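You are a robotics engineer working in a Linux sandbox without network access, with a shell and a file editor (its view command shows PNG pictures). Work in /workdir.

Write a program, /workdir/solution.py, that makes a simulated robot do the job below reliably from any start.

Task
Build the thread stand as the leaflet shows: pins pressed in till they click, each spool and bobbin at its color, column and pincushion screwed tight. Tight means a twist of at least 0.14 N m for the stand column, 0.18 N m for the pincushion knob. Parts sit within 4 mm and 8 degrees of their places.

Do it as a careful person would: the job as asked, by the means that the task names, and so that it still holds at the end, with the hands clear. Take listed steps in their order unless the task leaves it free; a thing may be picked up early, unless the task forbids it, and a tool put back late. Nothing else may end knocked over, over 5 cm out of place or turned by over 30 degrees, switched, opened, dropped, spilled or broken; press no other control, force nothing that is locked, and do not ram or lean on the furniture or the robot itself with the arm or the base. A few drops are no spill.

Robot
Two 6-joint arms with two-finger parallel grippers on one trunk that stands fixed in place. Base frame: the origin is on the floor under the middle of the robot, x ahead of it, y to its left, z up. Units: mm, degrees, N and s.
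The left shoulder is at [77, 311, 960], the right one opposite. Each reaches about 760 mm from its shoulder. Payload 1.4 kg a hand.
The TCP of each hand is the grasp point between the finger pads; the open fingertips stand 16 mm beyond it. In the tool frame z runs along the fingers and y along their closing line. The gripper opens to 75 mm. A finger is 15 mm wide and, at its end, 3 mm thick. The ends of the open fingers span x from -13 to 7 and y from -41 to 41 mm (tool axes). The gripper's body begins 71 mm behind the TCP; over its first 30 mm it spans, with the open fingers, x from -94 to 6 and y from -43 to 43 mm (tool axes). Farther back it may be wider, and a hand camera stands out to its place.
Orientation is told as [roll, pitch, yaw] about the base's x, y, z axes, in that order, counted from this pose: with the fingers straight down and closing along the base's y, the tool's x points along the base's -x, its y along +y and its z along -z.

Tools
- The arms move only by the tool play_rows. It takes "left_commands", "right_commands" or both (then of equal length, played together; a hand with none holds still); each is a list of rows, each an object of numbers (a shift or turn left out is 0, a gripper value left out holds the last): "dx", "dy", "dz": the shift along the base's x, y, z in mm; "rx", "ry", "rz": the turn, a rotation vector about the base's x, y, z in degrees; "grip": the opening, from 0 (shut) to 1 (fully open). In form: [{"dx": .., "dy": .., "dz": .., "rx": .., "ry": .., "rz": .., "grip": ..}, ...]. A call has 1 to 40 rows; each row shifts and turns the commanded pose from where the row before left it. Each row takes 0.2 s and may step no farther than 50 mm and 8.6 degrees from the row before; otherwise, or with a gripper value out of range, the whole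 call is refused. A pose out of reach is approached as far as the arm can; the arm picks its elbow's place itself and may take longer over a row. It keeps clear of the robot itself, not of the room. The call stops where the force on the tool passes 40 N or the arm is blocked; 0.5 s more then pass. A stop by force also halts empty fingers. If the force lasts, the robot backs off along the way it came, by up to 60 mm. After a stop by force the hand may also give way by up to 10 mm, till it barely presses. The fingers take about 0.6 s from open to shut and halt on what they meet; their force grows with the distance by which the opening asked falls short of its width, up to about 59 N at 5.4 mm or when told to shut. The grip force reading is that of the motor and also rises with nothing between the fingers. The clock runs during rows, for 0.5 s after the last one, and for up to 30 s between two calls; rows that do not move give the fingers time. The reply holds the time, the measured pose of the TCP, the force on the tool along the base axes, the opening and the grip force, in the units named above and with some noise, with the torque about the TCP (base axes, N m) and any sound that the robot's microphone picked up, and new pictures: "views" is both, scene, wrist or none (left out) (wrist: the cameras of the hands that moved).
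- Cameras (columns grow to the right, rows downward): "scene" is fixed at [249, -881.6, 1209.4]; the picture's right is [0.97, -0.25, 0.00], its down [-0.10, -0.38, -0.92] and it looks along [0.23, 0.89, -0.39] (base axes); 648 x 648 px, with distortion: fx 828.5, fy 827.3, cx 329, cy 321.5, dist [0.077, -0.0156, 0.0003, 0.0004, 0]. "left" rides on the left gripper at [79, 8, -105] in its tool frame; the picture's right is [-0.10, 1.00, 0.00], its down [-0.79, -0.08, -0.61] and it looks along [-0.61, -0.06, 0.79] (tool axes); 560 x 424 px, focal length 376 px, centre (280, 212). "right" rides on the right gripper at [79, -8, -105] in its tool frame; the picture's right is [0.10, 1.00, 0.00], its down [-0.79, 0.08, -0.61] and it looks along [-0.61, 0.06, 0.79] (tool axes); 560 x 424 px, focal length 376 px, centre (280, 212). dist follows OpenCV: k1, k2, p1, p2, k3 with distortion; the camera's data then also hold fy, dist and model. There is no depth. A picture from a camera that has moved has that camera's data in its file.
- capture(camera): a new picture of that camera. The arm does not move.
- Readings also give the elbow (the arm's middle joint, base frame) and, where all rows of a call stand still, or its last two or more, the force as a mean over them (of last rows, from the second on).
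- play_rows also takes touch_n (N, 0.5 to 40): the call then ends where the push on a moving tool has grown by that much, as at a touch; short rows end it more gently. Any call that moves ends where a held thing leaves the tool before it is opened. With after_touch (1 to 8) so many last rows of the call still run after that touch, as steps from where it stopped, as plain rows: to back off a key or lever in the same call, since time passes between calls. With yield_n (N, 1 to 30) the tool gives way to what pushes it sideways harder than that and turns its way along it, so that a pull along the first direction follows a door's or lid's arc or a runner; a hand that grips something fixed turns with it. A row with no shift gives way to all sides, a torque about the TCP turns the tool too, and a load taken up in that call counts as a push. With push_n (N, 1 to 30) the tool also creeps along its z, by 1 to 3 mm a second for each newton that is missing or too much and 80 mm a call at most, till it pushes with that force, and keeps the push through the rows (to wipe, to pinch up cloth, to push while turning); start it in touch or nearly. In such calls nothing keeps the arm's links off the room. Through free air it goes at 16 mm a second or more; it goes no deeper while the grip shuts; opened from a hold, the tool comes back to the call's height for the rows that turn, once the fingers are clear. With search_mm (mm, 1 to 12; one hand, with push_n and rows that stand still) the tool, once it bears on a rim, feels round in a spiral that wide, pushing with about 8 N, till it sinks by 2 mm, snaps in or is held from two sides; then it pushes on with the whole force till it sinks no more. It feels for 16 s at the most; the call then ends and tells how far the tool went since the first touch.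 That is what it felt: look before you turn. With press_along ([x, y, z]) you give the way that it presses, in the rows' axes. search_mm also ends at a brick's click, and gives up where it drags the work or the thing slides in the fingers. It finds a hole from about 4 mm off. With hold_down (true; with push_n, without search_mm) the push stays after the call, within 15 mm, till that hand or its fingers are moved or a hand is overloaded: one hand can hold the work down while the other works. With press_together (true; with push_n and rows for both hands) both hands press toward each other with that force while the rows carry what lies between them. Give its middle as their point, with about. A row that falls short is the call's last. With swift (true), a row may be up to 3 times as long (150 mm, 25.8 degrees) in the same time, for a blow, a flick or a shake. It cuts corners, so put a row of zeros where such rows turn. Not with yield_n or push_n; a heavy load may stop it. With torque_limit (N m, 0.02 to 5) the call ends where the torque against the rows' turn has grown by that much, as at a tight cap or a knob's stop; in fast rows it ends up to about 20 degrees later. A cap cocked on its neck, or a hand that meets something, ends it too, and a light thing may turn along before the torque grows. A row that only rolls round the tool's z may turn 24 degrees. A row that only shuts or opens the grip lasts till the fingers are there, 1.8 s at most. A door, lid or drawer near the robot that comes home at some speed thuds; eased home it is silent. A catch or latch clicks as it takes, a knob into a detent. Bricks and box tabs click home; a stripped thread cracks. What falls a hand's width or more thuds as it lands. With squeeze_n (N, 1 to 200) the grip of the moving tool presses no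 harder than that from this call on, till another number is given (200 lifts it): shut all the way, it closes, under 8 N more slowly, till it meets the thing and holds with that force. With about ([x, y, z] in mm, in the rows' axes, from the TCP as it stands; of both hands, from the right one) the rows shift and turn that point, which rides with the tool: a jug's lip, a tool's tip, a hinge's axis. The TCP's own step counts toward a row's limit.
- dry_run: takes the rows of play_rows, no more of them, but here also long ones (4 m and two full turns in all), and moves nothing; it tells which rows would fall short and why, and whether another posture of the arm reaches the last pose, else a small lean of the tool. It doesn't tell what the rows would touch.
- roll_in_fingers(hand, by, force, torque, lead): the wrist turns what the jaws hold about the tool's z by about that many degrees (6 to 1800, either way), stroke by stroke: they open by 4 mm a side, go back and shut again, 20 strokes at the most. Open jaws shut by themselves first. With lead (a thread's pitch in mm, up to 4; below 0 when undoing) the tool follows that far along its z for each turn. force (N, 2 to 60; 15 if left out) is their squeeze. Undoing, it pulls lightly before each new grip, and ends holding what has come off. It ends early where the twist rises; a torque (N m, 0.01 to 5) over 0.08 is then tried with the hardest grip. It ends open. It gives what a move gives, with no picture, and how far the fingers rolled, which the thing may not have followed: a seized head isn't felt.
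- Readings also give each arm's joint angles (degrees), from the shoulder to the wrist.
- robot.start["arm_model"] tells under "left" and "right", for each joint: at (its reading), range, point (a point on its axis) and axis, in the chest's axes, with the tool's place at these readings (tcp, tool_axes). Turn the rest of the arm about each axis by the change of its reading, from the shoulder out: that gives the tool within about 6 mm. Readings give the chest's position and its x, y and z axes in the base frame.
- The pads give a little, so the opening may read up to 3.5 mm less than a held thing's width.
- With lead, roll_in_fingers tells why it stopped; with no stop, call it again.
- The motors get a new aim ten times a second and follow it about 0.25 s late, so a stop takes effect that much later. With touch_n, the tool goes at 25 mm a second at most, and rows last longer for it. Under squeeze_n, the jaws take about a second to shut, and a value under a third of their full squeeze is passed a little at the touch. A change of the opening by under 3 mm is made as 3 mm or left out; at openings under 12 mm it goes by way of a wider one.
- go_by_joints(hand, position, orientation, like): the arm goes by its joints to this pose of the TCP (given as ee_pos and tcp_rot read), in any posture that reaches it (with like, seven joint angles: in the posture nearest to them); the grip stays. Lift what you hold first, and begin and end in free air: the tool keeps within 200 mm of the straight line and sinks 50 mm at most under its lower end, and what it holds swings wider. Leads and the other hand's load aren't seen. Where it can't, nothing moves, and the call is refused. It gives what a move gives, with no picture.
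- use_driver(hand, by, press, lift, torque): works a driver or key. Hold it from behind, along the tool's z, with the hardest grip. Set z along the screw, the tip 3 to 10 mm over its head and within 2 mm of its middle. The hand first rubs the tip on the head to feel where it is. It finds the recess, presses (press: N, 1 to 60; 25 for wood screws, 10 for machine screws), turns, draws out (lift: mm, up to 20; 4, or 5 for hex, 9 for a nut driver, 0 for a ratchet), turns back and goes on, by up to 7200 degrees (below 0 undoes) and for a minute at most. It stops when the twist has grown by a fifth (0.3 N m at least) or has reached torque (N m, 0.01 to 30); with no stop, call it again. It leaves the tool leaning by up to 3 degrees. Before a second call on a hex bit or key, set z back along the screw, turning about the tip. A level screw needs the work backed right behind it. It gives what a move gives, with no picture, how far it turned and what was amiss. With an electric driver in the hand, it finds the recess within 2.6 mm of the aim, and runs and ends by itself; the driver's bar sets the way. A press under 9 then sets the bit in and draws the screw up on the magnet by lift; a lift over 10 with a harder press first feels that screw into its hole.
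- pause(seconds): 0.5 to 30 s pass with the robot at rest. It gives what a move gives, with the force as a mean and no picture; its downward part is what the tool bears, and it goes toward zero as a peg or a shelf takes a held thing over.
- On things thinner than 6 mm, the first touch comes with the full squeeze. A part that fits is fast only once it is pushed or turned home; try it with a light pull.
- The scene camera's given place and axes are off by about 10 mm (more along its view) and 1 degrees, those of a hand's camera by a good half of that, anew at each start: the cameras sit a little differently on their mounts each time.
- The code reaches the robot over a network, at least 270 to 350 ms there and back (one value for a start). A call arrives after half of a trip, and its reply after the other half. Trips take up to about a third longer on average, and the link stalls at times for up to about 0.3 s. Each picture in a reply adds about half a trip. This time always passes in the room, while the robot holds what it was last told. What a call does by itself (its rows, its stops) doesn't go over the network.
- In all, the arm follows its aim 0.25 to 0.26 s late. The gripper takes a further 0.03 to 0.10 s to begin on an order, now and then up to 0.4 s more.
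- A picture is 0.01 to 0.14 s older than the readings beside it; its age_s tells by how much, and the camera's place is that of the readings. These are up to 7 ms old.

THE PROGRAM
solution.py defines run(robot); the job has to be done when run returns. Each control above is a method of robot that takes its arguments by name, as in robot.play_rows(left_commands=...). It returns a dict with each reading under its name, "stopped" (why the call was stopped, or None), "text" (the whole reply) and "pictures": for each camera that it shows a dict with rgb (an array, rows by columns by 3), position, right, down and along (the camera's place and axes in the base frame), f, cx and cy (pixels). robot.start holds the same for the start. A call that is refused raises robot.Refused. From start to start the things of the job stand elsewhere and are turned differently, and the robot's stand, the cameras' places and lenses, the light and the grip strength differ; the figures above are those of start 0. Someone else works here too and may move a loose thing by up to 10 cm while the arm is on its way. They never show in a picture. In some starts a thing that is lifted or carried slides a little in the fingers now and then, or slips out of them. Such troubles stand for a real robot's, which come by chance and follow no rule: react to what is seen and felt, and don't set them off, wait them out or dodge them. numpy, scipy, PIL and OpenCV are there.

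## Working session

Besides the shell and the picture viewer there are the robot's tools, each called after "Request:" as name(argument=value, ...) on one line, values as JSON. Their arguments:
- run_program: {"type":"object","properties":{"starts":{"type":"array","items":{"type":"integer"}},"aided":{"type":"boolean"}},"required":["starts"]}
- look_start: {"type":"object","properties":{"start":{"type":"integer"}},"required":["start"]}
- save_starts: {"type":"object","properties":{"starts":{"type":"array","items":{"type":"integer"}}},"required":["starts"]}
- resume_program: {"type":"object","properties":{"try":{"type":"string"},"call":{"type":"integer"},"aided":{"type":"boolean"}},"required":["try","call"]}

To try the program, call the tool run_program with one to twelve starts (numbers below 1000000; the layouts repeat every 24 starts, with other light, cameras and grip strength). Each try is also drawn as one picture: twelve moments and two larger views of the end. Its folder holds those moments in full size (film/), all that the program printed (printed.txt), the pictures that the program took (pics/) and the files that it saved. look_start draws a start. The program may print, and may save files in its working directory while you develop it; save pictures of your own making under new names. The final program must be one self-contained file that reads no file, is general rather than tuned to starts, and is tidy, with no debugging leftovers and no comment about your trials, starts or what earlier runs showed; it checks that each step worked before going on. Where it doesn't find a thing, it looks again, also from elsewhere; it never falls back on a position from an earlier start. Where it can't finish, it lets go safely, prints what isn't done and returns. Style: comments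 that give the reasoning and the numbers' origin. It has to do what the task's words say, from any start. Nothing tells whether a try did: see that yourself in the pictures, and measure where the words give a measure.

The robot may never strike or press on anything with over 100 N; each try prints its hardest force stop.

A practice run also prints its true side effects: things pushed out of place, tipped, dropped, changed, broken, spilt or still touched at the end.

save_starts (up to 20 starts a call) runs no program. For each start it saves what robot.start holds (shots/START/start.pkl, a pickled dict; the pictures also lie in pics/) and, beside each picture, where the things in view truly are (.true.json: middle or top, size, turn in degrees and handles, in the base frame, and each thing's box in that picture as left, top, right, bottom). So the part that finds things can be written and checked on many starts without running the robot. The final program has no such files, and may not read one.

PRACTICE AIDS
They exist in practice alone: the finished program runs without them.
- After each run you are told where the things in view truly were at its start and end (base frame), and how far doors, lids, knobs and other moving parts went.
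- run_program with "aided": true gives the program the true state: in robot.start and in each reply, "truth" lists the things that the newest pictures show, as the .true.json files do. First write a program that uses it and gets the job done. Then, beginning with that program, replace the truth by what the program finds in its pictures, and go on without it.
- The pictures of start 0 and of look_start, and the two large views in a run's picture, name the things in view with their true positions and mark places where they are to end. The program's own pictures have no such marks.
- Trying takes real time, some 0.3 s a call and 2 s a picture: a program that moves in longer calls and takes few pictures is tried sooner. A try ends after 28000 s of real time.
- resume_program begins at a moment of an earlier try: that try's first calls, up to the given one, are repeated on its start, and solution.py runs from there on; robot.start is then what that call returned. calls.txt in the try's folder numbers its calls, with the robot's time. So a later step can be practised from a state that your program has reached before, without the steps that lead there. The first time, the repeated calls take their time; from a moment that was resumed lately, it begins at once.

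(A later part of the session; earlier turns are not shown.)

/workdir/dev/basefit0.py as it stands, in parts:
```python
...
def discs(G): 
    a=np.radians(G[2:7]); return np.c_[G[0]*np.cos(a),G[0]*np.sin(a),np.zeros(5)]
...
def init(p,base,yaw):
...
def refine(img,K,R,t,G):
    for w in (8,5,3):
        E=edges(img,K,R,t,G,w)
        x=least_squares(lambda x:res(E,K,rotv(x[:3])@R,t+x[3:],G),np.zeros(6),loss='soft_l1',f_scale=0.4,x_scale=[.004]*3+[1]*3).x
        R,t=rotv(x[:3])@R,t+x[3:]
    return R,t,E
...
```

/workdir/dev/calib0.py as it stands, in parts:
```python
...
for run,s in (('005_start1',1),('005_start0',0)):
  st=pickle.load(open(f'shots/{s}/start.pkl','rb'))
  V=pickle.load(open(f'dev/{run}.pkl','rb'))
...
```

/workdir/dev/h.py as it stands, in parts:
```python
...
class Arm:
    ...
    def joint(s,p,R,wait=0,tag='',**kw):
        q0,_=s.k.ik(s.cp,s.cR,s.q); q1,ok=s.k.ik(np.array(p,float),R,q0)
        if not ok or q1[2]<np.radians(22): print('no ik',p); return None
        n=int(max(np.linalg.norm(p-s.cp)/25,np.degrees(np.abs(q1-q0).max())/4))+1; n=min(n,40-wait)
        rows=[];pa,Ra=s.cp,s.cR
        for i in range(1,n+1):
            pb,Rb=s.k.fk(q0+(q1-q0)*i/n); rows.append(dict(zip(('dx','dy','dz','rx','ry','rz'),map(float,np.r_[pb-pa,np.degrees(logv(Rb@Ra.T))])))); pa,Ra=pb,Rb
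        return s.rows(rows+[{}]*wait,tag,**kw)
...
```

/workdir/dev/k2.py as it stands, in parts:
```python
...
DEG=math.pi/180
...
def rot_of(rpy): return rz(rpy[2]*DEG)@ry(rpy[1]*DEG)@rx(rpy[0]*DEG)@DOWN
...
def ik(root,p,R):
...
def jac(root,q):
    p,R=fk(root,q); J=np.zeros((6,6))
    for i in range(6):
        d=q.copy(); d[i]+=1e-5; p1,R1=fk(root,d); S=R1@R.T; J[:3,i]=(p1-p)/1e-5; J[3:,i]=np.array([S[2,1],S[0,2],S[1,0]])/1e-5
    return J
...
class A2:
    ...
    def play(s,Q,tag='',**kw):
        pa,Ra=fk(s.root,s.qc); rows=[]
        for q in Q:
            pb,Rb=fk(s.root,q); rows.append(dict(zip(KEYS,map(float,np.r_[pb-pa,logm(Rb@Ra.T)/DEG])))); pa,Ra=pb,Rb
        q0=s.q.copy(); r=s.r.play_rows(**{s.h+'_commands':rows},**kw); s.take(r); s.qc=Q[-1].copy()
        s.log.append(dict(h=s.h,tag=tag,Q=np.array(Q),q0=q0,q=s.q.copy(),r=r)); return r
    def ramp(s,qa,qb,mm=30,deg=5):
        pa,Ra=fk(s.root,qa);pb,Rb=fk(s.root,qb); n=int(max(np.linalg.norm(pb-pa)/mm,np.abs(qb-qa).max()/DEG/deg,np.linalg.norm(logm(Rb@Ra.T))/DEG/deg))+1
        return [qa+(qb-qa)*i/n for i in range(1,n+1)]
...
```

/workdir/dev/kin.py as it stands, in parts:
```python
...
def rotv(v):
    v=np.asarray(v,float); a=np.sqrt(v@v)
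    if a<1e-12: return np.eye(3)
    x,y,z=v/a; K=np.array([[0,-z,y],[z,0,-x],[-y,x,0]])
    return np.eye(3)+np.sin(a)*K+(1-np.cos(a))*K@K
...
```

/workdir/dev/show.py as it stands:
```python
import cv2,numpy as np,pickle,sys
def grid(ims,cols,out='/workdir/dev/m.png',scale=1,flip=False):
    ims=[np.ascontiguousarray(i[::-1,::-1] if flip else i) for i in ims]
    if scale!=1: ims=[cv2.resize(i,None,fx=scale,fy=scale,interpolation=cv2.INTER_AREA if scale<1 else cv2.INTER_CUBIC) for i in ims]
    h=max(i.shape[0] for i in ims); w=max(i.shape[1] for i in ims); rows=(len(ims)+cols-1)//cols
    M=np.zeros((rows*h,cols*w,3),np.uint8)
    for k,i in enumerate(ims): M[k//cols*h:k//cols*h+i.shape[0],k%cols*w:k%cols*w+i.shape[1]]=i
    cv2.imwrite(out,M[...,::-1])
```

```bash
cd /workdir; python3 - <<'E'
import sys; sys.path.insert(0,'/workdir/dev')
from k2 import *
from scipy.optimize import least_squares
root=np.array([60.,-300,960]); p=np.array([453.3,-500.6,766.7]); R=rot_of([-1.6,-3.3,-25.3])
qm=ik(root,np.array([453.1,-500.6,764.3]),rot_of([-1.6,-3.2,-25.3])); 
for d in (20,30,40,50):
    qc=ik(root,p-[0,0,d],R); print(d,(qc-qm)/DEG)
J=jac(root,qm); J[:3]/=1000
print('tau',-J.T@np.array([-4.54,2.14,17.27,.11,.04,.03]), -J.T@np.array([-1.66,.42,9.22,.09,.06,.03]), -J.T@np.array([-3.11,.87,12.92,.13,.08,0]))
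for K in ([80,80,80,10,10,10],[80,80,80,40,10,10],[80,80,80,20,10,10]):
    C=J@np.diag(1/np.array(K,float))@J.T; print(K,np.linalg.solve(C[:3,:3],[0,0,.04]), (C[:3,:3]*1000).round(2).tolist())
E
```

```text
20 [ 0.01  1.82  0.79 -2.72  0.    0.01]
30 [ 0.01  2.97  1.04 -4.11  0.    0.01]
40 [ 0.01  4.17  1.18 -5.45  0.    0.01]
50 [ 0.01  5.42  1.22 -6.74  0.    0.01]
tau [ 0.04  6.21  1.68 -1.83  0.03  0.05] [ 0.14  3.46  1.19 -0.78  0.05  0.06] [ 0.28  4.69  1.39 -1.29  0.09  0.04]
[80, 80, 80, 10, 10, 10] [-1.88  1.24 15.1 ] [[7.36, -0.94, 0.99], [-0.94, 5.84, -0.6], [0.99, -0.6, 2.82]]
[80, 80, 80, 40, 10, 10] [-9.29  5.08 21.11] [[3.82, 0.81, 1.49], [0.81, 4.98, -0.84], [1.49, -0.84, 2.75]]
[80, 80, 80, 20, 10, 10] [-4.73  2.71 17.41] [[5.0, 0.22, 1.32], [0.22, 5.26, -0.76], [1.32, -0.76, 2.77]]
```

```bash
cd /workdir
cat > dev/intr.py <<'E'
import sys; sys.path.insert(0,'/workdir/dev')
from basefit0 import *
for run in ('005_start1','005_start0'):
  log=pickle.load(open(f'runs/{run}/log.pkl','rb'))
  for h in ('right','left'):
    V=[]
    for l in log:
        if l['tag']!='view' or l['h']!=h: continue
        b=[t for t in l['r']['truth'] if 'base' in t['name']][0]
        o=init(l['r']['pictures'][l['h']],np.array(b['centre']),b['yaw'])
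        if o: V.append([l,*o])
    G=np.array([57.6,18.45,-60,-120,-180,-240,-300.])
    for v in V: v[3],v[4],E=refine(*v[1:5],G); v[7:]=[E]
    def res2(E,K,R,t,rd,rr,zr):
        ci=E[:,0].astype(int); C=np.vstack([discs(G),[0,0,zr]])[ci]; r=np.where(ci==5,rr,rd)
        X=C+r[:,None]*np.c_[np.cos(E[:,1]),np.sin(E[:,1]),0*r]; Y=(X-t)@R; u=Y[:,:2]/Y[:,2:]; r2=(u*u).sum(1)[:,None]
        return ((u*(1+K[3]*r2)*[K[0],K[0]*K[4]]+K[1:3]-E[:,2:4])*E[:,4:6]).sum(1)
    for name,free in (('nom',[5,6,7]),('fc',[0,1,2,5,6,7]),('k1',[0,1,2,3,4,5,6,7])):
        x0=np.r_[376.1,279.5,211.5,0,1,18.45,82,0]
        def f(x):
            g=x0.copy(); g[free]=x[:len(free)]; y=x[len(free):]
            return np.concatenate([res2(v[7],g[:5],rotv(y[6*i:6*i+3])@v[3],v[4]+y[6*i+3:6*i+6],*g[5:]) for i,v in enumerate(V)])
        x=least_squares(f,np.r_[x0[free],np.zeros(6*len(V))],loss='soft_l1',f_scale=0.3,x_scale='jac',max_nfev=12).x
        print(run,h,name,np.round(x[:len(free)],3).tolist(),np.median(np.abs(f(x))).round(4))
E
python3 dev/intr.py; grep -h '"f"' shots/*/pics/000_left.json | grep -o '"f.*cy": [0-9.]*' | sort | uniq -c
```

```text
005_start1 right nom [18.442, 82.385, -0.72] 0.1333
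005_start1 right fc [372.181, 280.324, 208.835, 18.441, 82.371, -0.633] 0.1285
005_start1 right k1 [374.236, 280.368, 210.244, 0.007, 0.995, 18.437, 82.346, -0.627] 0.1257
005_start1 left nom [18.502, 82.447, -0.7] 0.0934
005_start1 left fc [376.986, 279.965, 213.19, 18.502, 82.448, -0.691] 0.0939
005_start1 left k1 [377.133, 280.347, 211.873, 0.006, 1.0, 18.496, 82.418, -0.669] 0.0932
005_start0 right nom [18.479, 82.321, -0.63] 0.1063
005_start0 right fc [372.762, 280.409, 210.579, 18.477, 82.313, -0.542] 0.1009
005_start0 right k1 [374.215, 280.409, 212.49, 0.005, 0.994, 18.473, 82.301, -0.541] 0.1006
005_start0 left nom [18.517, 82.406, -0.66] 0.088
005_start0 left fc [377.288, 279.779, 213.533, 18.515, 82.405, -0.649] 0.0884
005_start0 left k1 [377.151, 279.859, 211.784, 0.006, 1.001, 18.511, 82.382, -0.64] 0.0876
     24 "f": 376.1, "cx": 280.0, "cy": 212.0
```

```bash
cd /workdir
python3 - <<'E'
import json,glob
S={}
for f in glob.glob('/workdir/shots/*/pics/*.true.json'):
    for t in json.load(open(f))['things']: S.setdefault(t['name'],set()).add((tuple(t['size']),t['foot_top_z'][0] if t['tilt']==0 else None))
print(S)
E
mkdir -p src; cat > src/10_geometry.py <<'E'
import math

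import cv2
import numpy as np
from scipy.ndimage import map_coordinates
from scipy.optimize import least_squares
from scipy.spatial.transform import Rotation

# ---------------------------------------------------------------------------
# Geometry. Lengths are in mm and angles in radians. A pose is a pair (p, R).
# ---------------------------------------------------------------------------

DEG = math.pi / 180
UP = np.array([0.0, 0.0, 1.0])


class Trouble(Exception):
    """A step did not work; the caller may look again and try anew."""


def rot_x(a):
    c, s = math.cos(a), math.sin(a)
    return np.array([[1, 0, 0], [0, c, -s], [0, s, c]])


def rot_y(a):
    c, s = math.cos(a), math.sin(a)
    return np.array([[c, 0, s], [0, 1, 0], [-s, 0, c]])


def rot_z(a):
    c, s = math.cos(a), math.sin(a)
    return np.array([[c, -s, 0], [s, c, 0], [0, 0, 1]])


def norm(v):
    return math.sqrt(float(np.dot(v, v)))


def unit(v):
    return np.asarray(v, float) / max(norm(v), 1e-12)


def cross(a, b):
    return np.array([a[1] * b[2] - a[2] * b[1], a[2] * b[0] - a[0] * b[2], a[0] * b[1] - a[1] * b[0]])


def turn(v):
    """The rotation matrix of a rotation vector."""
    a = norm(v)
    if a < 1e-12:
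        return np.eye(3)
    x, y, z = v[0] / a, v[1] / a, v[2] / a
    k = np.array([[0, -z, y], [z, 0, -x], [-y, x, 0]])
    return np.eye(3) + math.sin(a) * k + (1 - math.cos(a)) * k @ k


def turn_of(R):
    """The rotation vector of a rotation matrix."""
    v = np.array([R[2, 1] - R[1, 2], R[0, 2] - R[2, 0], R[1, 0] - R[0, 1]]) / 2
    s, c = norm(v), (R[0, 0] + R[1, 1] + R[2, 2] - 1) / 2
    if c < -0.99:
        return Rotation.from_matrix(R).as_rotvec()
    return v if s < 1e-12 else v * (math.atan2(s, c) / s)


def angle(a, b):
    return math.atan2(norm(cross(a, b)), float(np.dot(a, b)))


def swing(a, b):
    """The least rotation that takes direction a to direction b."""
    return turn(unit(cross(a, b)) * angle(a, b))


def across(axis):
    """Two unit vectors square to an axis and to each other."""
    u = unit(cross(axis, UP if abs(axis[2]) < 0.9 else np.array([0.0, -1.0, 0.0])))
    return u, cross(axis, u)


def heading(a):
    return np.array([math.cos(a), math.sin(a), 0.0])


def wrap(a):
    return (a + math.pi) % (2 * math.pi) - math.pi


def at_height(p, z):
    return np.array([p[0], p[1], float(z)])


def apart(a, b):
    """Distance on the table, heights aside."""
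    return math.hypot(a[0] - b[0], a[1] - b[1])


# ---------------------------------------------------------------------------
# Kinematics. Link lengths and joint ranges are those of robot.start["arm_model"].
# The joints are: yaw, shoulder, elbow, wrist pitch, wrist yaw, roll. Signs are
# chosen so that the same formulas serve both arms.
# ---------------------------------------------------------------------------

FINGERS_DOWN = np.diag([-1.0, 1.0, -1.0])
FLANGE = np.array([[0.0, 0.0, 1.0], [0.0, 1.0, 0.0], [-1.0, 0.0, 0.0]])
SHOULDER_OUT, UPPER_ARM, FOREARM, FOREARM_RISE, WRIST = 20.0, 264.0, 245.0, 60.0, 74.0
WRIST_TO_TCP = np.array([44.0, 0.0, 166.3])
# Planning stays some degrees inside the ranges, and off the stretched elbow (at
# 14 degrees), since commands lead the joints by their friction.
JOINT_LOW = np.array([-120, -80, 27, -83, -80, -113]) * DEG
JOINT_HIGH = np.array([120, 110, 168, 84, 80, 113]) * DEG


def forward(root, q):
    """Pose of the TCP for joint angles q of the arm that stands at root."""
    yaw = rot_z(q[0])
    fore = q[1] + q[2] - math.pi / 2
    pitch = fore + q[3]
    out = (SHOULDER_OUT + UPPER_ARM * math.sin(q[1]) + FOREARM * math.cos(fore)
           + FOREARM_RISE * math.sin(fore) + WRIST * math.cos(pitch))
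    up = (UPPER_ARM * math.cos(q[1]) - FOREARM * math.sin(fore)
          + FOREARM_RISE * math.cos(fore) - WRIST * math.sin(pitch))
    R = yaw @ rot_y(pitch) @ rot_z(q[4]) @ rot_x(q[5]) @ FLANGE
    return root + yaw[:, 0] * out + UP * up + R @ WRIST_TO_TCP, R


def inverse(root, p, R):
    """Joint angles (elbow up) for a pose of the TCP, or None if it is too far."""
    w = p - R @ WRIST_TO_TCP - root
    yaw = math.atan2(w[1], w[0])
    m = rot_z(-yaw) @ R @ FLANGE.T
    pitch = wrap(math.atan2(-m[2, 0], m[0, 0]) - math.pi / 2) + math.pi / 2
    out = math.hypot(w[0], w[1]) - SHOULDER_OUT - WRIST * math.cos(pitch)
    up = w[2] + WRIST * math.sin(pitch)
    fore = math.hypot(FOREARM, FOREARM_RISE)
    k = (out * out + up * up - UPPER_ARM ** 2 - fore ** 2) / (2 * UPPER_ARM * fore)
    if abs(k) > 1:
        return None
    bend = math.acos(k)
    shoulder = math.atan2(out, up) - math.atan2(fore * math.sin(bend), UPPER_ARM + fore * k)
    elbow = bend + math.atan2(FOREARM_RISE, FOREARM)
    return np.array([yaw, shoulder, elbow, pitch - (shoulder + elbow - math.pi / 2),
                     math.asin(max(-1.0, min(1.0, m[1, 0]))), math.atan2(-m[1, 2], m[1, 1])])


def jacobian(q):
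    """Shift (mm) and turn of the TCP for a radian of each joint."""
    p, R = forward(np.zeros(3), q)
    columns = []
    for step in np.eye(6) * 1e-5:
        p1, R1 = forward(np.zeros(3), q + step)
        columns.append(np.r_[p1 - p, turn_of(R1 @ R.T)] / 1e-5)
    return np.array(columns).T


def tool_rotation(azimuth, tilt, roll=0.0):
    """Fingers down, then leaning their tips by tilt toward the given azimuth."""
    return rot_z(azimuth) @ rot_y(-tilt) @ rot_z(roll) @ FINGERS_DOWN
E
cat > dev/rec.py <<'E'
"""Recording proxy for development."""
import pickle,sys,time,cv2,numpy as np
class Rec:
    def __init__(s,robot): s._r=robot; s.start=robot.start; s.Refused=robot.Refused; s.log=[]; s.tag=''; s.truth=robot.start.get('truth'); s.t=0; s.n=0
    def __getattr__(s,n):
        f=getattr(s._r,n)
        def g(**kw):
            r=f(**kw); s.n+=1; s.truth=r.get('truth',s.truth); s.t=r.get('time_s',s.t)
            s.log.append((n,s.tag,kw,{k:v for k,v in r.items() if k!='pictures'})); return r
        return g
E
cat > solution.py <<'E'
import sys; sys.path.insert(0,'/workdir/dev')
import pickle,time
exec(open('/workdir/src/10_geometry.py').read())
from k2 import A2
def run(robot):
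    sys.stdout=open('out.txt','w'); t0=time.time()
    log=[]; T=robot.start['truth']
    base=np.array([t['centre'] for t in T if 'base' in t['name']][0])
    arms=[A2(robot,h,log) for h in ('left','right')]
    def go(A,p,R,tag,grip=None):
        q=inverse(A.root,p,R)
        if q is None or (q<JOINT_LOW).any() or (q>JOINT_HIGH).any(): print('no',tag,p); return False
        if grip is not None: robot.play_rows(**{A.h+'_commands':[{'grip':grip}]})
        A.play(A.ramp(A.qc,q,35,6)+[q]*2,tag,views='wrist'); log[-1]['qc']=q; return True
    def look(A,t,dist,az,tilt,roll,tag,zmin=900):
        az=math.atan2(t[1]-A.root[1],t[0]-60)+az*DEG
        for tl in range(tilt,60,5):
            R=tool_rotation(az,tl*DEG,roll*DEG); p=t-dist*R@[-math.sin(22*DEG),0,math.cos(22*DEG)]-R@[79,0,-105]
            p[2]=max(p[2],zmin)
            if go(A,p,R,tag): return
    try:
        for A,s in zip(arms,(1,-1)):
            home=A.qc.copy()
            for x,y,z,az,tilt,g in ((330,300,950,0,0,None),(370,430,940,-25,5,None),(390,200,940,30,5,None),(350,200,950,-35,5,None)):
                go(A,np.array([x,y*s,z],float),tool_rotation(az*s*DEG,tilt*DEG),'over',g)
            b=at_height(base,770)
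            for dist,az,tilt,roll in ((300,0,5,0),(290,30,25,-45),(290,-30,25,45),(300,30,20,20),(300,-30,20,-20)):
                look(A,b,dist,az*s,tilt,roll*s,'base',910)
            pins=[t['centre'] for t in T if 'pin' in t['name']]
            if s>0: ts=[np.mean([t['centre'] for t in T if n in t['name']],0) for n in ('bobbin','embroid')]
            else: ts=[np.mean(pins,0)+[-90,-10,-20],np.mean(pins,0)+[-40,-90,-10]]
            for t,az in zip(ts,(35,-35)): look(A,t,260,az*s,10,0,'near',900)
            A.play(A.ramp(A.qc,home,35,6))
    finally:
        V=[dict(h=l['h'],tag=l['tag'],q=l['q'],qc=l['qc'],pic=dict(l['r']['pictures'][l['h']],rgb=cv2.imencode('.png',l['r']['pictures'][l['h']]['rgb'])[1]),r={k:v for k,v in l['r'].items() if k!='pictures'}) for l in log if 'qc' in l]
        pickle.dump(V,open('views.pkl','wb')); print('real',t0,time.time()-t0,log[-1]['r']['time_s']); sys.stdout.flush()
E
df -h /workdir | tail -1
```

```text
{'thread stand base': {((164.0, 164.0, 35.0), 750.0)}, 'embroidery spool': {((27.0, 27.0, 45.0), 750.0), ((27.0, 27.0, 45.0), 758.0), ((27.0, 27.0, 45.0), None)}, 'bobbin': {((20.0, 20.0, 12.0), 750.0), ((20.0, 20.0, 12.0), 758.0), ((20.0, 20.0, 12.0), None)}, 'notions dish': {((78.0, 78.0, 15.0), 758.0), ((78.0, 78.0, 15.0), None)}, 'thimble': {((18.0, 18.0, 22.0), 750.0), ((18.0, 18.0, 22.0), 758.0), ((18.0, 18.0, 22.0), None)}, 'spool pin': {((5.0, 5.0, 75.0), 762.0)}, 'stand column': {((25.0, 25.0, 109.0), 758.0)}}
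/dev/vda        252G  1.6G   80G   2% /
```

Request:
run_program(starts=[4,8,9,10,14,20], aided=true)

```text
start 4: the program ran to its end; ended at 85 s after 24 calls; force stops 0; side effects: none; picture: runs/009_start4/film.png
truly, at the start (base frame, mm): thread stand base middle [504.0, -28.0, 767.0], turned -103.0 degrees; embroidery spool middle [549.0, 282.0, 772.0], turned -156.0 degrees; bobbin middle [380.0, 190.0, 764.0], turned 90.0 degrees; embroidery spool middle [426.0, 162.0, 780.0], turned 132.0 degrees; bobbin middle [447.0, 295.0, 764.0], turned -79.0 degrees; embroidery spool middle [529.0, 124.0, 780.0], turned -52.0 degrees; bobbin middle [359.0, 375.0, 756.0], turned 152.0 degrees; embroidery spool middle [513.0, 338.0, 780.0], turned -113.0 degrees; bobbin middle [363.0, 234.0, 764.0], turned -124.0 degrees; embroidery spool middle [518.0, 203.0, 780.0], turned 123.0 degrees; bobbin middle [366.0, 148.0, 764.0], turned -173.0 degrees; notions dish middle [408.0, -191.0, 765.0], turned -73.0 degrees; thimble middle [523.0, -404.0, 758.0], turned 114.0 degrees; spool pin middle [493.0, -216.0, 799.0], turned 87.0 degrees; spool pin middle [492.0, -252.0, 799.0], turned 87.0 degrees; spool pin middle [490.0, -289.0, 799.0], turned 87.0 degrees
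truly, at the end (base frame, mm): thread stand base middle [504.0, -28.0, 767.0], turned -103.0 degrees; embroidery spool middle [549.0, 282.0, 772.0], turned -156.0 degrees; bobbin middle [380.0, 190.0, 764.0], turned 90.0 degrees; embroidery spool middle [426.0, 162.0, 780.0], turned 132.0 degrees; bobbin middle [447.0, 295.0, 764.0], turned -79.0 degrees; embroidery spool middle [529.0, 124.0, 780.0], turned -52.0 degrees; bobbin middle [359.0, 375.0, 756.0], turned 152.0 degrees; embroidery spool middle [513.0, 338.0, 780.0], turned -113.0 degrees; bobbin middle [363.0, 234.0, 764.0], turned -124.0 degrees; embroidery spool middle [518.0, 203.0, 780.0], turned 123.0 degrees; bobbin middle [366.0, 148.0, 764.0], turned -173.0 degrees; notions dish middle [408.0, -191.0, 765.0], turned -73.0 degrees; thimble middle [523.0, -404.0, 758.0], turned 114.0 degrees; spool pin middle [493.0, -216.0, 799.0], turned 87.0 degrees; spool pin middle [492.0, -252.0, 799.0], turned 87.0 degrees; spool pin middle [490.0, -289.0, 799.0], turned 87.0 degrees

start 8: the program ran to its end; ended at 83 s after 24 calls; force stops 0; side effects: none; picture: runs/009_start8/film.png
truly, at the start (base frame, mm): thread stand base middle [525.0, -6.0, 767.0], turned -164.0 degrees; embroidery spool middle [500.0, 300.0, 780.0], turned 90.0 degrees; bobbin middle [381.0, 219.0, 764.0], turned -18.0 degrees; embroidery spool middle [440.0, 180.0, 780.0], turned 90.0 degrees; bobbin middle [421.0, 274.0, 764.0], turned 163.0 degrees; embroidery spool middle [500.0, 180.0, 780.0], turned 90.0 degrees; bobbin middle [381.0, 420.0, 756.0], turned -42.0 degrees; embroidery spool middle [547.0, 399.0, 772.0], turned -112.0 degrees; bobbin middle [354.0, 301.0, 764.0], turned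 60.0 degrees; embroidery spool middle [556.0, 240.0, 763.0], turned 91.0 degrees; bobbin middle [368.0, 142.0, 760.0], turned -37.0 degrees; notions dish middle [348.0, -143.0, 765.0], turned 53.0 degrees; thimble middle [453.0, -187.0, 769.0], turned 16.0 degrees; spool pin middle [480.0, -187.0, 799.0], turned 85.0 degrees; spool pin middle [476.0, -224.0, 799.0], turned 85.0 degrees; spool pin middle [473.0, -261.0, 799.0], turned 85.0 degrees
truly, at the end (base frame, mm): thread stand base middle [525.0, -6.0, 767.0], turned -164.0 degrees; embroidery spool middle [500.0, 300.0, 780.0], turned 90.0 degrees; bobbin middle [381.0, 219.0, 764.0], turned -18.0 degrees; embroidery spool middle [440.0, 180.0, 780.0], turned 90.0 degrees; bobbin middle [421.0, 274.0, 764.0], turned 163.0 degrees; embroidery spool middle [500.0, 180.0, 780.0], turned 90.0 degrees; bobbin middle [381.0, 420.0, 756.0], turned -42.0 degrees; embroidery spool middle [547.0, 399.0, 772.0], turned -112.0 degrees; bobbin middle [354.0, 301.0, 764.0], turned 60.0 degrees; embroidery spool middle [556.0, 240.0, 763.0], turned 91.0 degrees; bobbin middle [368.0, 142.0, 760.0], turned -37.0 degrees; notions dish middle [348.0, -143.0, 765.0], turned 53.0 degrees; thimble middle [453.0, -187.0, 769.0], turned 16.0 degrees; spool pin middle [480.0, -187.0, 799.0], turned 85.0 degrees; spool pin middle [476.0, -224.0, 799.0], turned 85.0 degrees; spool pin middle [473.0, -261.0, 799.0], turned 85.0 degrees

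start 9: the program ran to its end; ended at 85 s after 24 calls; force stops 0; side effects: none; picture: runs/009_start9/film.png
truly, at the start (base frame, mm): thread stand base middle [588.0, -52.0, 767.0], turned -93.0 degrees; embroidery spool middle [588.0, 256.0, 780.0], turned -79.0 degrees; bobbin middle [395.0, 226.0, 760.0], turned -92.0 degrees; embroidery spool middle [452.0, 164.0, 780.0], turned -106.0 degrees; bobbin middle [482.0, 274.0, 764.0], turned 31.0 degrees; embroidery spool middle [525.0, 147.0, 780.0], turned -172.0 degrees; bobbin middle [406.0, 332.0, 760.0], turned 78.0 degrees; embroidery spool middle [573.0, 370.0, 772.0], turned -142.0 degrees; bobbin middle [417.0, 267.0, 764.0], turned -67.0 degrees; embroidery spool middle [548.0, 188.0, 780.0], turned 79.0 degrees; bobbin middle [445.0, 94.0, 756.0], turned -93.0 degrees; notions dish middle [365.0, -427.0, 764.0], turned -97.0 degrees; thimble middle [347.0, -191.0, 758.0], turned 86.0 degrees; spool pin middle [533.0, -232.0, 799.0], turned 90.0 degrees; spool pin middle [533.0, -269.0, 799.0], turned 90.0 degrees; spool pin middle [533.0, -306.0, 799.0], turned 90.0 degrees
truly, at the end (base frame, mm): thread stand base middle [588.0, -52.0, 767.0], turned -93.0 degrees; embroidery spool middle [588.0, 256.0, 780.0], turned -79.0 degrees; bobbin middle [395.0, 226.0, 760.0], turned -92.0 degrees; embroidery spool middle [452.0, 164.0, 780.0], turned -106.0 degrees; bobbin middle [482.0, 274.0, 764.0], turned 31.0 degrees; embroidery spool middle [525.0, 147.0, 780.0], turned -172.0 degrees; bobbin middle [406.0, 332.0, 760.0], turned 78.0 degrees; embroidery spool middle [573.0, 370.0, 772.0], turned -142.0 degrees; bobbin middle [417.0, 267.0, 764.0], turned -67.0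 degrees; embroidery spool middle [548.0, 188.0, 780.0], turned 79.0 degrees; bobbin middle [445.0, 94.0, 756.0], turned -93.0 degrees; notions dish middle [365.0, -427.0, 764.0], turned -97.0 degrees; thimble middle [347.0, -191.0, 758.0], turned 86.0 degrees; spool pin middle [533.0, -232.0, 799.0], turned 90.0 degrees; spool pin middle [533.0, -269.0, 799.0], turned 90.0 degrees; spool pin middle [533.0, -306.0, 799.0], turned 90.0 degrees

start 10: the program ran to its end; ended at 85 s after 24 calls; force stops 0; side effects: none; picture: runs/009_start10/film.png
truly, at the start (base frame, mm): thread stand base middle [510.0, 95.0, 767.0], turned -74.0 degrees; embroidery spool middle [480.0, 394.0, 780.0], turned 85.0 degrees; bobbin middle [355.0, 346.0, 764.0], turned 85.0 degrees; embroidery spool middle [409.0, 280.0, 780.0], turned 85.0 degrees; bobbin middle [420.0, 400.0, 764.0], turned 85.0 degrees; embroidery spool middle [536.0, 276.0, 764.0], turned -99.0 degrees; bobbin middle [361.0, 438.0, 764.0], turned 135.0 degrees; embroidery spool middle [544.0, 500.0, 772.0], turned -145.0 degrees; bobbin middle [352.0, 394.0, 764.0], turned -144.0 degrees; embroidery spool middle [496.0, 343.0, 780.0], turned 20.0 degrees; bobbin middle [342.0, 312.0, 764.0], turned -175.0 degrees; notions dish middle [383.0, -100.0, 765.0], turned -174.0 degrees; thimble middle [508.0, -288.0, 758.0], turned 17.0 degrees; spool pin middle [472.0, -85.0, 799.0], turned 98.0 degrees; spool pin middle [476.0, -121.0, 799.0], turned 98.0 degrees; spool pin middle [481.0, -158.0, 799.0], turned 98.0 degrees
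truly, at the end (base frame, mm): thread stand base middle [510.0, 95.0, 767.0], turned -74.0 degrees; embroidery spool middle [480.0, 394.0, 780.0], turned 85.0 degrees; bobbin middle [355.0, 346.0, 764.0], turned 85.0 degrees; embroidery spool middle [409.0, 280.0, 780.0], turned 85.0 degrees; bobbin middle [420.0, 400.0, 764.0], turned 85.0 degrees; embroidery spool middle [536.0, 276.0, 764.0], turned -99.0 degrees; bobbin middle [361.0, 438.0, 764.0], turned 135.0 degrees; embroidery spool middle [544.0, 500.0, 772.0], turned -145.0 degrees; bobbin middle [352.0, 394.0, 764.0], turned -144.0 degrees; embroidery spool middle [496.0, 343.0, 780.0], turned 20.0 degrees; bobbin middle [342.0, 312.0, 764.0], turned -175.0 degrees; notions dish middle [383.0, -100.0, 765.0], turned -174.0 degrees; thimble middle [508.0, -288.0, 758.0], turned 17.0 degrees; spool pin middle [472.0, -85.0, 799.0], turned 98.0 degrees; spool pin middle [476.0, -121.0, 799.0], turned 98.0 degrees; spool pin middle [481.0, -158.0, 799.0], turned 98.0 degrees

start 14: the program ran to its end; ended at 87 s after 24 calls; force stops 0; side effects: none; picture: runs/009_start14/film.png
truly, at the start (base frame, mm): thread stand base middle [528.0, 148.0, 767.0], turned 173.0 degrees; embroidery spool middle [562.0, 449.0, 780.0], turned 91.0 degrees; bobbin middle [408.0, 368.0, 761.0], turned 15.0 degrees; embroidery spool middle [465.0, 321.0, 780.0], turned -45.0 degrees; bobbin middle [481.0, 460.0, 764.0], turned -26.0 degrees; embroidery spool middle [565.0, 329.0, 780.0], turned 91.0 degrees; bobbin middle [421.0, 534.0, 764.0], turned -74.0 degrees; embroidery spool middle [566.0, 537.0, 780.0], turned 45.0 degrees; bobbin middle [426.0, 467.0, 764.0], turned -160.0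 degrees; embroidery spool middle [503.0, 383.0, 780.0], turned 3.0 degrees; bobbin middle [410.0, 298.0, 761.0], turned 1.0 degrees; notions dish middle [410.0, -51.0, 765.0], turned 92.0 degrees; thimble middle [557.0, -186.0, 761.0], turned 83.0 degrees; spool pin middle [512.0, -46.0, 799.0], turned 92.0 degrees; spool pin middle [513.0, -83.0, 799.0], turned 92.0 degrees; spool pin middle [515.0, -120.0, 799.0], turned 92.0 degrees
truly, at the end (base frame, mm): thread stand base middle [528.0, 148.0, 767.0], turned 173.0 degrees; embroidery spool middle [562.0, 449.0, 780.0], turned 91.0 degrees; bobbin middle [408.0, 368.0, 761.0], turned 15.0 degrees; embroidery spool middle [465.0, 321.0, 780.0], turned -45.0 degrees; bobbin middle [481.0, 460.0, 764.0], turned -26.0 degrees; embroidery spool middle [565.0, 329.0, 780.0], turned 91.0 degrees; bobbin middle [421.0, 534.0, 764.0], turned -74.0 degrees; embroidery spool middle [566.0, 537.0, 780.0], turned 45.0 degrees; bobbin middle [426.0, 467.0, 764.0], turned -160.0 degrees; embroidery spool middle [503.0, 383.0, 780.0], turned 3.0 degrees; bobbin middle [410.0, 298.0, 761.0], turned 1.0 degrees; notions dish middle [410.0, -51.0, 765.0], turned 92.0 degrees; thimble middle [557.0, -186.0, 761.0], turned 83.0 degrees; spool pin middle [512.0, -46.0, 799.0], turned 92.0 degrees; spool pin middle [513.0, -83.0, 799.0], turned 92.0 degrees; spool pin middle [515.0, -120.0, 799.0], turned 92.0 degrees

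start 20: the program ran to its end; ended at 86 s after 24 calls; force stops 0; side effects: none; picture: runs/009_start20/film.png
truly, at the start (base frame, mm): thread stand base middle [489.0, 112.0, 767.0], turned -147.0 degrees; embroidery spool middle [609.0, 401.0, 763.0], turned 80.0 degrees; bobbin middle [406.0, 337.0, 764.0], turned 176.0 degrees; embroidery spool middle [490.0, 280.0, 780.0], turned 90.0 degrees; bobbin middle [490.0, 400.0, 764.0], turned 90.0 degrees; embroidery spool middle [550.0, 280.0, 780.0], turned 90.0 degrees; bobbin middle [470.0, 488.0, 764.0], turned -134.0 degrees; embroidery spool middle [544.0, 483.0, 780.0], turned 0.0 degrees; bobbin middle [430.0, 400.0, 764.0], turned 90.0 degrees; embroidery spool middle [541.0, 342.0, 780.0], turned -73.0 degrees; bobbin middle [384.0, 308.0, 760.0], turned 88.0 degrees; notions dish middle [374.0, -63.0, 765.0], turned 86.0 degrees; thimble middle [466.0, -146.0, 769.0], turned -23.0 degrees; spool pin middle [516.0, -66.0, 799.0], turned 95.0 degrees; spool pin middle [519.0, -103.0, 799.0], turned 95.0 degrees; spool pin middle [523.0, -139.0, 799.0], turned 95.0 degrees
truly, at the end (base frame, mm): thread stand base middle [489.0, 112.0, 767.0], turned -147.0 degrees; embroidery spool middle [609.0, 401.0, 763.0], turned 80.0 degrees; bobbin middle [406.0, 337.0, 764.0], turned 176.0 degrees; embroidery spool middle [490.0, 280.0, 780.0], turned 90.0 degrees; bobbin middle [490.0, 400.0, 764.0], turned 90.0 degrees; embroidery spool middle [550.0, 280.0, 780.0], turned 90.0 degrees; bobbin middle [470.0, 488.0, 764.0], turned -134.0 degrees; embroidery spool middle [544.0, 483.0, 780.0], turned 0.0 degrees; bobbin middle [430.0, 400.0, 764.0], turned 90.0 degrees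; embroidery spool middle [541.0, 342.0, 780.0], turned -73.0 degrees; bobbin middle [384.0, 308.0, 760.0], turned 88.0 degrees; notions dish middle [374.0, -63.0, 765.0], turned 86.0 degrees; thimble middle [466.0, -146.0, 769.0], turned -23.0 degrees; spool pin middle [516.0, -66.0, 799.0], turned 95.0 degrees; spool pin middle [519.0, -103.0, 799.0], turned 95.0 degrees; spool pin middle [523.0, -139.0, 799.0], turned 95.0 degrees
```

```bash
cd /workdir; grep real runs/009*/out.txt; du -sh runs
```

```text
runs/009_start10/out.txt:real 1798590861.1799455 70.27771592140198 84.6
runs/009_start14/out.txt:real 1798590861.9809413 71.50117659568787 87.1
runs/009_start20/out.txt:real 1798590877.685867 67.50504302978516 86.2
runs/009_start4/out.txt:real 1798590861.833866 69.7490165233612 85.2
runs/009_start8/out.txt:real 1798590862.9075768 68.80740928649902 82.7
runs/009_start9/out.txt:real 1798590877.6119735 65.93021297454834 85.1
229M	runs
```

```bash
cd /workdir
python3 - <<'E'
import sys; sys.path.insert(0,'dev')
from show import *
V=pickle.load(open('runs/009_start8/views.pkl','rb'))
print([(v['h'],v['tag']) for v in V])
ims=[cv2.imdecode(v['pic']['rgb'],1) for v in V]
grid([ims[i] for i in (0,1,2,3,9,10,11,12,13,14,20,21)],4,flip=True,scale=.85)
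E
```

```text
[('left', 'over'), ('left', 'over'), ('left', 'over'), ('left', 'over'), ('left', 'base'), ('left', 'base'), ('left', 'base'), ('left', 'base'), ('left', 'base'), ('left', 'near'), ('left', 'near'), ('right', 'over'), ('right', 'over'), ('right', 'over'), ('right', 'over'), ('right', 'base'), ('right', 'base'), ('right', 'base'), ('right', 'base'), ('right', 'base'), ('right', 'near'), ('right', 'near')]
```

View /workdir/dev/m.png

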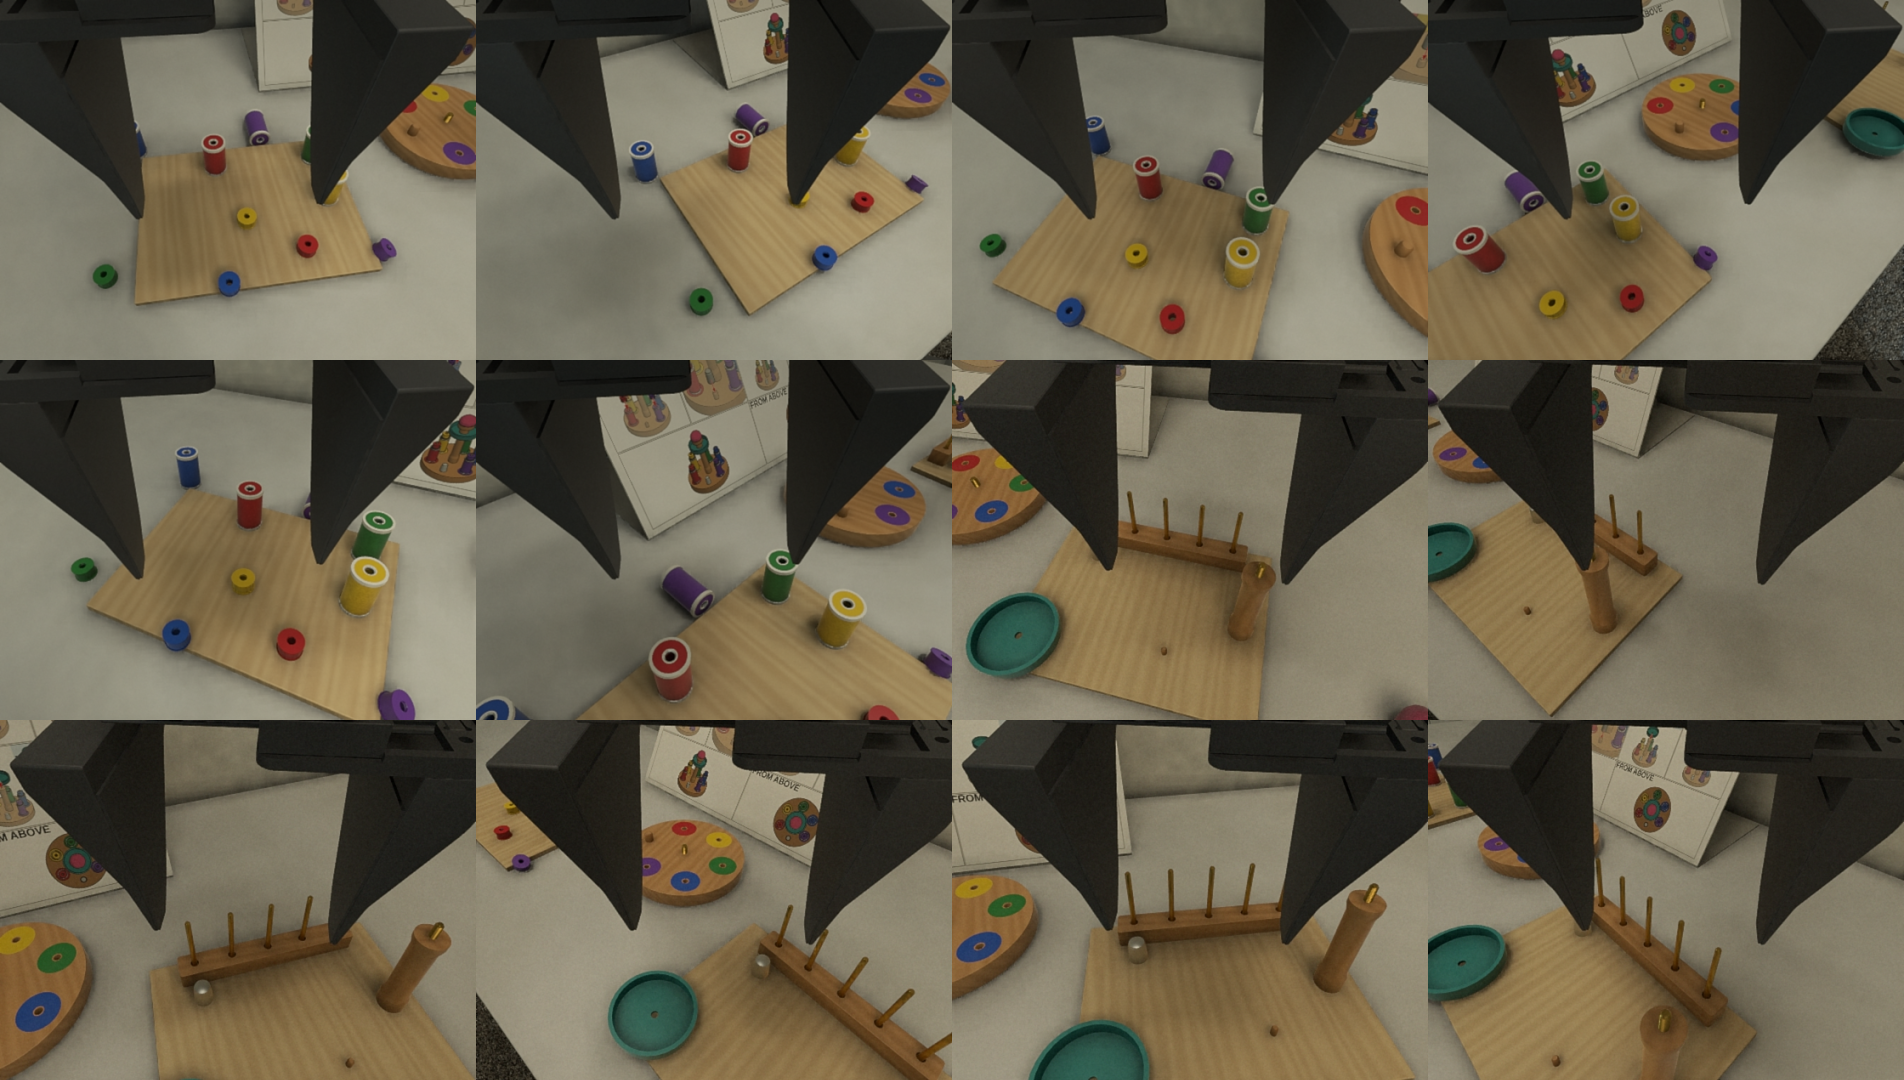

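```bash
cd /workdir; cat > dev/col.py <<'E'
import sys; sys.path.insert(0,'/workdir/dev')
from show import *
import glob
def white(rgb):
    f=rgb[::4,::4].reshape(-1,3).astype(np.float32)+1; f=f[f[:,1]>0.55*np.percentile(f[:,1],90)]
    c=np.log(f[:,[0,2]]/f[:,1:2]); m=(np.abs(c[:,0])<.2)&(c[:,1]>-.27)&(c[:,1]<.25)
    return np.median(f[m],0),m.mean()
H=[]
for s in range(24):
    st=pickle.load(open(f'shots/{s}/start.pkl','rb'))
    print(s,[white(st['pictures'][h]['rgb'])[0].round() for h in('left','right')],end=' | ' if s%2==0 else '\n')
ims=[]
for s in (4,8,9,10,14,20):
    V=pickle.load(open(f'runs/009_start{s}/views.pkl','rb'))
    for h in ('left','right'):
        P=[]
        for v in V:
            if v['h']!=h: continue
            i=cv2.imdecode(v['pic']['rgb'],1); w,_=white(i); f=cv2.GaussianBlur(i.astype(np.float32),(0,0),1)/w
            hsv=cv2.cvtColor(f,cv2.COLOR_RGB2HSV)[:230].reshape(-1,3); P.append(hsv[hsv[:,2]>.2])
        P=np.vstack(P); hh=np.histogram2d(P[:,1],(P[:,0]+40)%360,[100,360],[[0,1],[0,360]])[0]
        im=cv2.applyColorMap(np.clip(np.log1p(hh)*28,0,255).astype(np.uint8),cv2.COLORMAP_JET)[...,::-1]
        im=cv2.resize(im,None,fx=2,fy=2,interpolation=0)
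        for a in range(0,360,20): cv2.line(im,((a+40)%360*2,0),((a+40)%360*2,8),(255,255,255)); cv2.putText(im,str(a),((a+40)%360*2-8,196),0,.3,(255,255,255))
        for k in range(1,5): cv2.line(im,(0,k*40),(720,k*40),(90,90,90))
        ims.append(im)
grid(ims,2)
E
python3 dev/col.py
```

```text
0 [array([188., 181., 168.], dtype=float32), array([204., 198., 183.], dtype=float32)] | 1 [array([156., 145., 129.], dtype=float32), array([152., 148., 138.], dtype=float32)]
2 [array([203., 189., 169.], dtype=float32), array([214., 193., 166.], dtype=float32)] | 3 [array([170., 167., 160.], dtype=float32), array([183., 174., 160.], dtype=float32)]
4 [array([124., 123., 115.], dtype=float32), array([153., 147., 135.], dtype=float32)] | 5 [array([209., 212., 193.], dtype=float32), array([201., 192., 168.], dtype=float32)]
6 [array([169., 165., 150.], dtype=float32), array([155., 155., 141.], dtype=float32)] | 7 [array([152., 144., 133.], dtype=float32), array([156., 148., 134.], dtype=float32)]
8 [array([133., 132., 116.], dtype=float32), array([148., 141., 120.], dtype=float32)] | 9 [array([156., 147., 134.], dtype=float32), array([165., 156., 145.], dtype=float32)]
10 [array([152., 157., 154.], dtype=float32), array([164., 162., 157.], dtype=float32)] | 11 [array([179., 167., 151.], dtype=float32), array([153., 147., 134.], dtype=float32)]
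12 [array([179., 177., 162.], dtype=float32), array([161., 158., 140.], dtype=float32)] | 13 [array([159., 146., 131.], dtype=float32), array([120., 112.,  99.], dtype=float32)]
14 [array([170., 165., 156.], dtype=float32), array([174., 173., 165.], dtype=float32)] | 15 [array([194., 187., 167.], dtype=float32), array([202., 187., 164.], dtype=float32)]
16 [array([153., 156., 145.], dtype=float32), array([185., 171., 155.], dtype=float32)] | 17 [array([151., 141., 124.], dtype=float32), array([159., 148., 133.], dtype=float32)]
18 [array([156., 151., 133.], dtype=float32), array([146., 148., 132.], dtype=float32)] | 19 [array([155., 152., 138.], dtype=float32), array([137., 147., 142.], dtype=float32)]
20 [array([165., 159., 147.], dtype=float32), array([153., 149., 136.], dtype=float32)] | 21 [array([165., 154., 137.], dtype=float32), array([182., 178., 163.], dtype=float32)]
22 [array([160., 150., 139.], dtype=float32), array([159., 150., 137.], dtype=float32)] | 23 [array([187., 183., 171.], dtype=float32), array([209., 195., 178.], dtype=float32)]
```

View /workdir/dev/m.png

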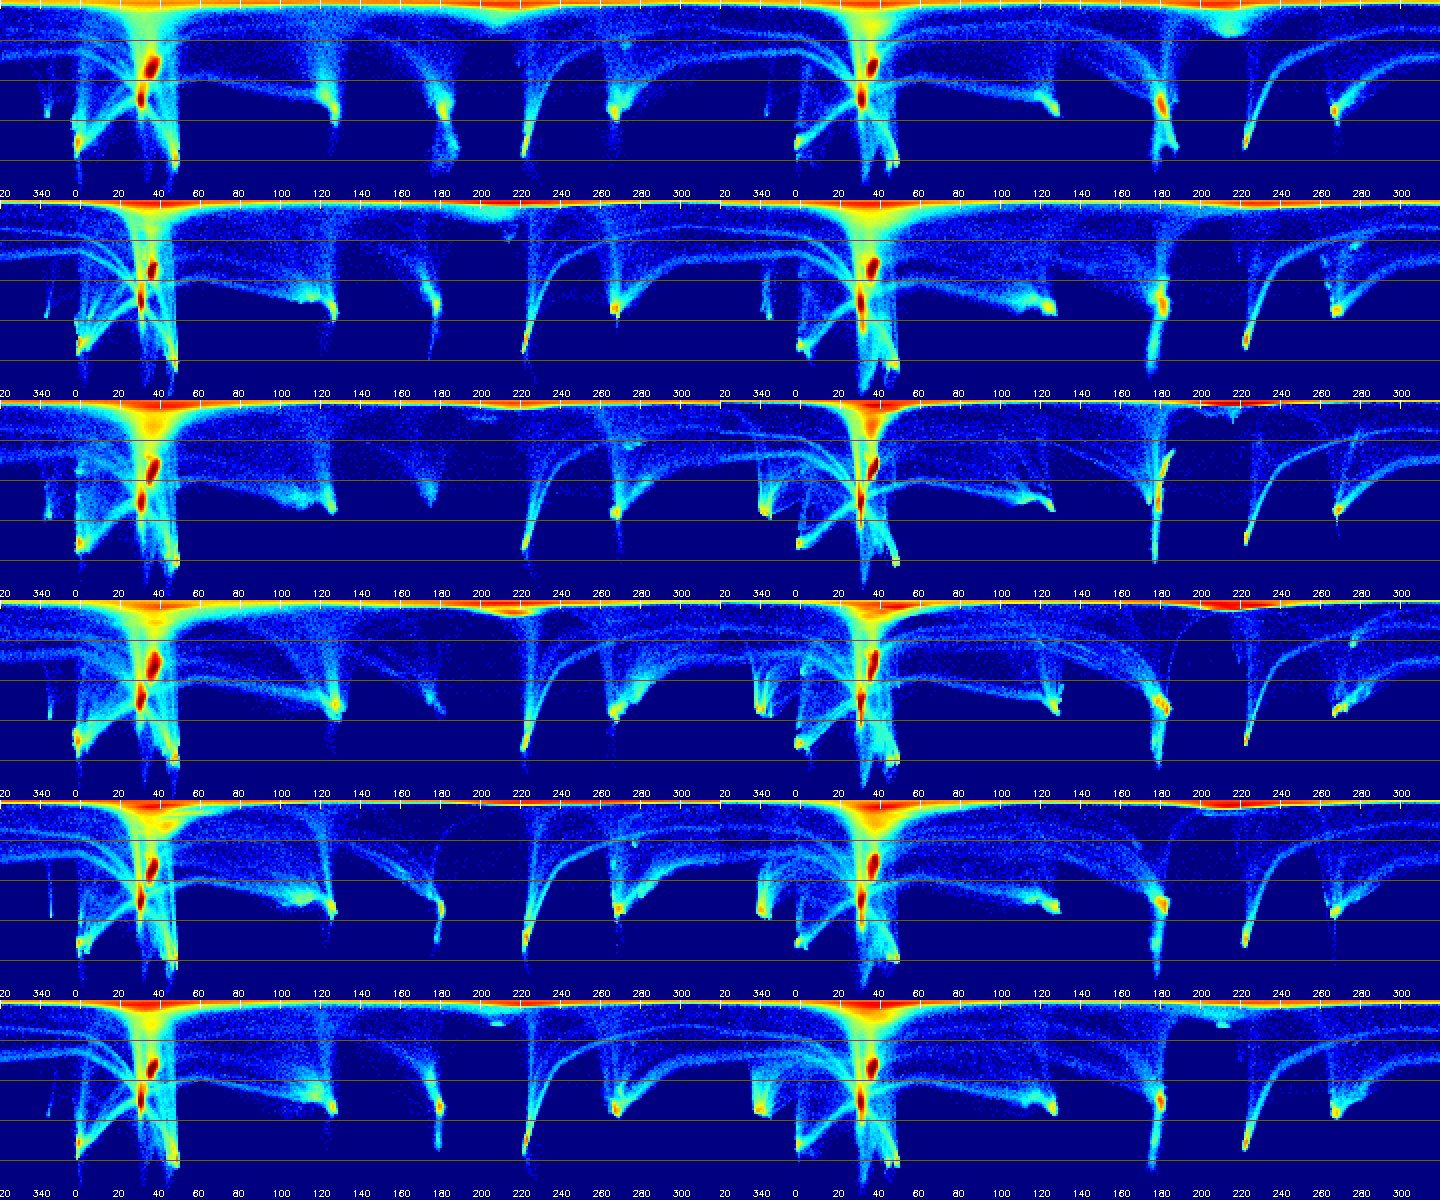

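```bash
cd /workdir
python3 - <<'E'
import sys; sys.path.insert(0,'dev')
from show import *
log=pickle.load(open('runs/006_start5/log.pkl','rb'))
V=[l['r']['pictures'][l['h']]['rgb'] for l in log if l['tag']=='grip']
g=lambda i:(255*np.clip(i/130.,0,1)**0.7).astype(np.uint8)
o=[]
for k in (0,4):
    i=cv2.resize(g(V[k])[160:],None,fx=3,fy=3,interpolation=cv2.INTER_CUBIC)
    for x in range(0,560,20): cv2.line(i,(x*3+1,0),(x*3+1,2000),(255,80,80) if x%100==0 else (120,160,255),1); cv2.putText(i,str(x),(x*3+3,12),0,.4,(255,0,0))
    for y in range(160,424,20): cv2.line(i,(0,(y-160)*3+1),(2000,(y-160)*3+1),(255,80,80) if y%100==0 else (120,160,255),1); cv2.putText(i,str(y),(0,(y-160)*3+14),0,.4,(255,0,0))
    o.append(i)
grid(o,1)
E
```

```text
(no output)
```

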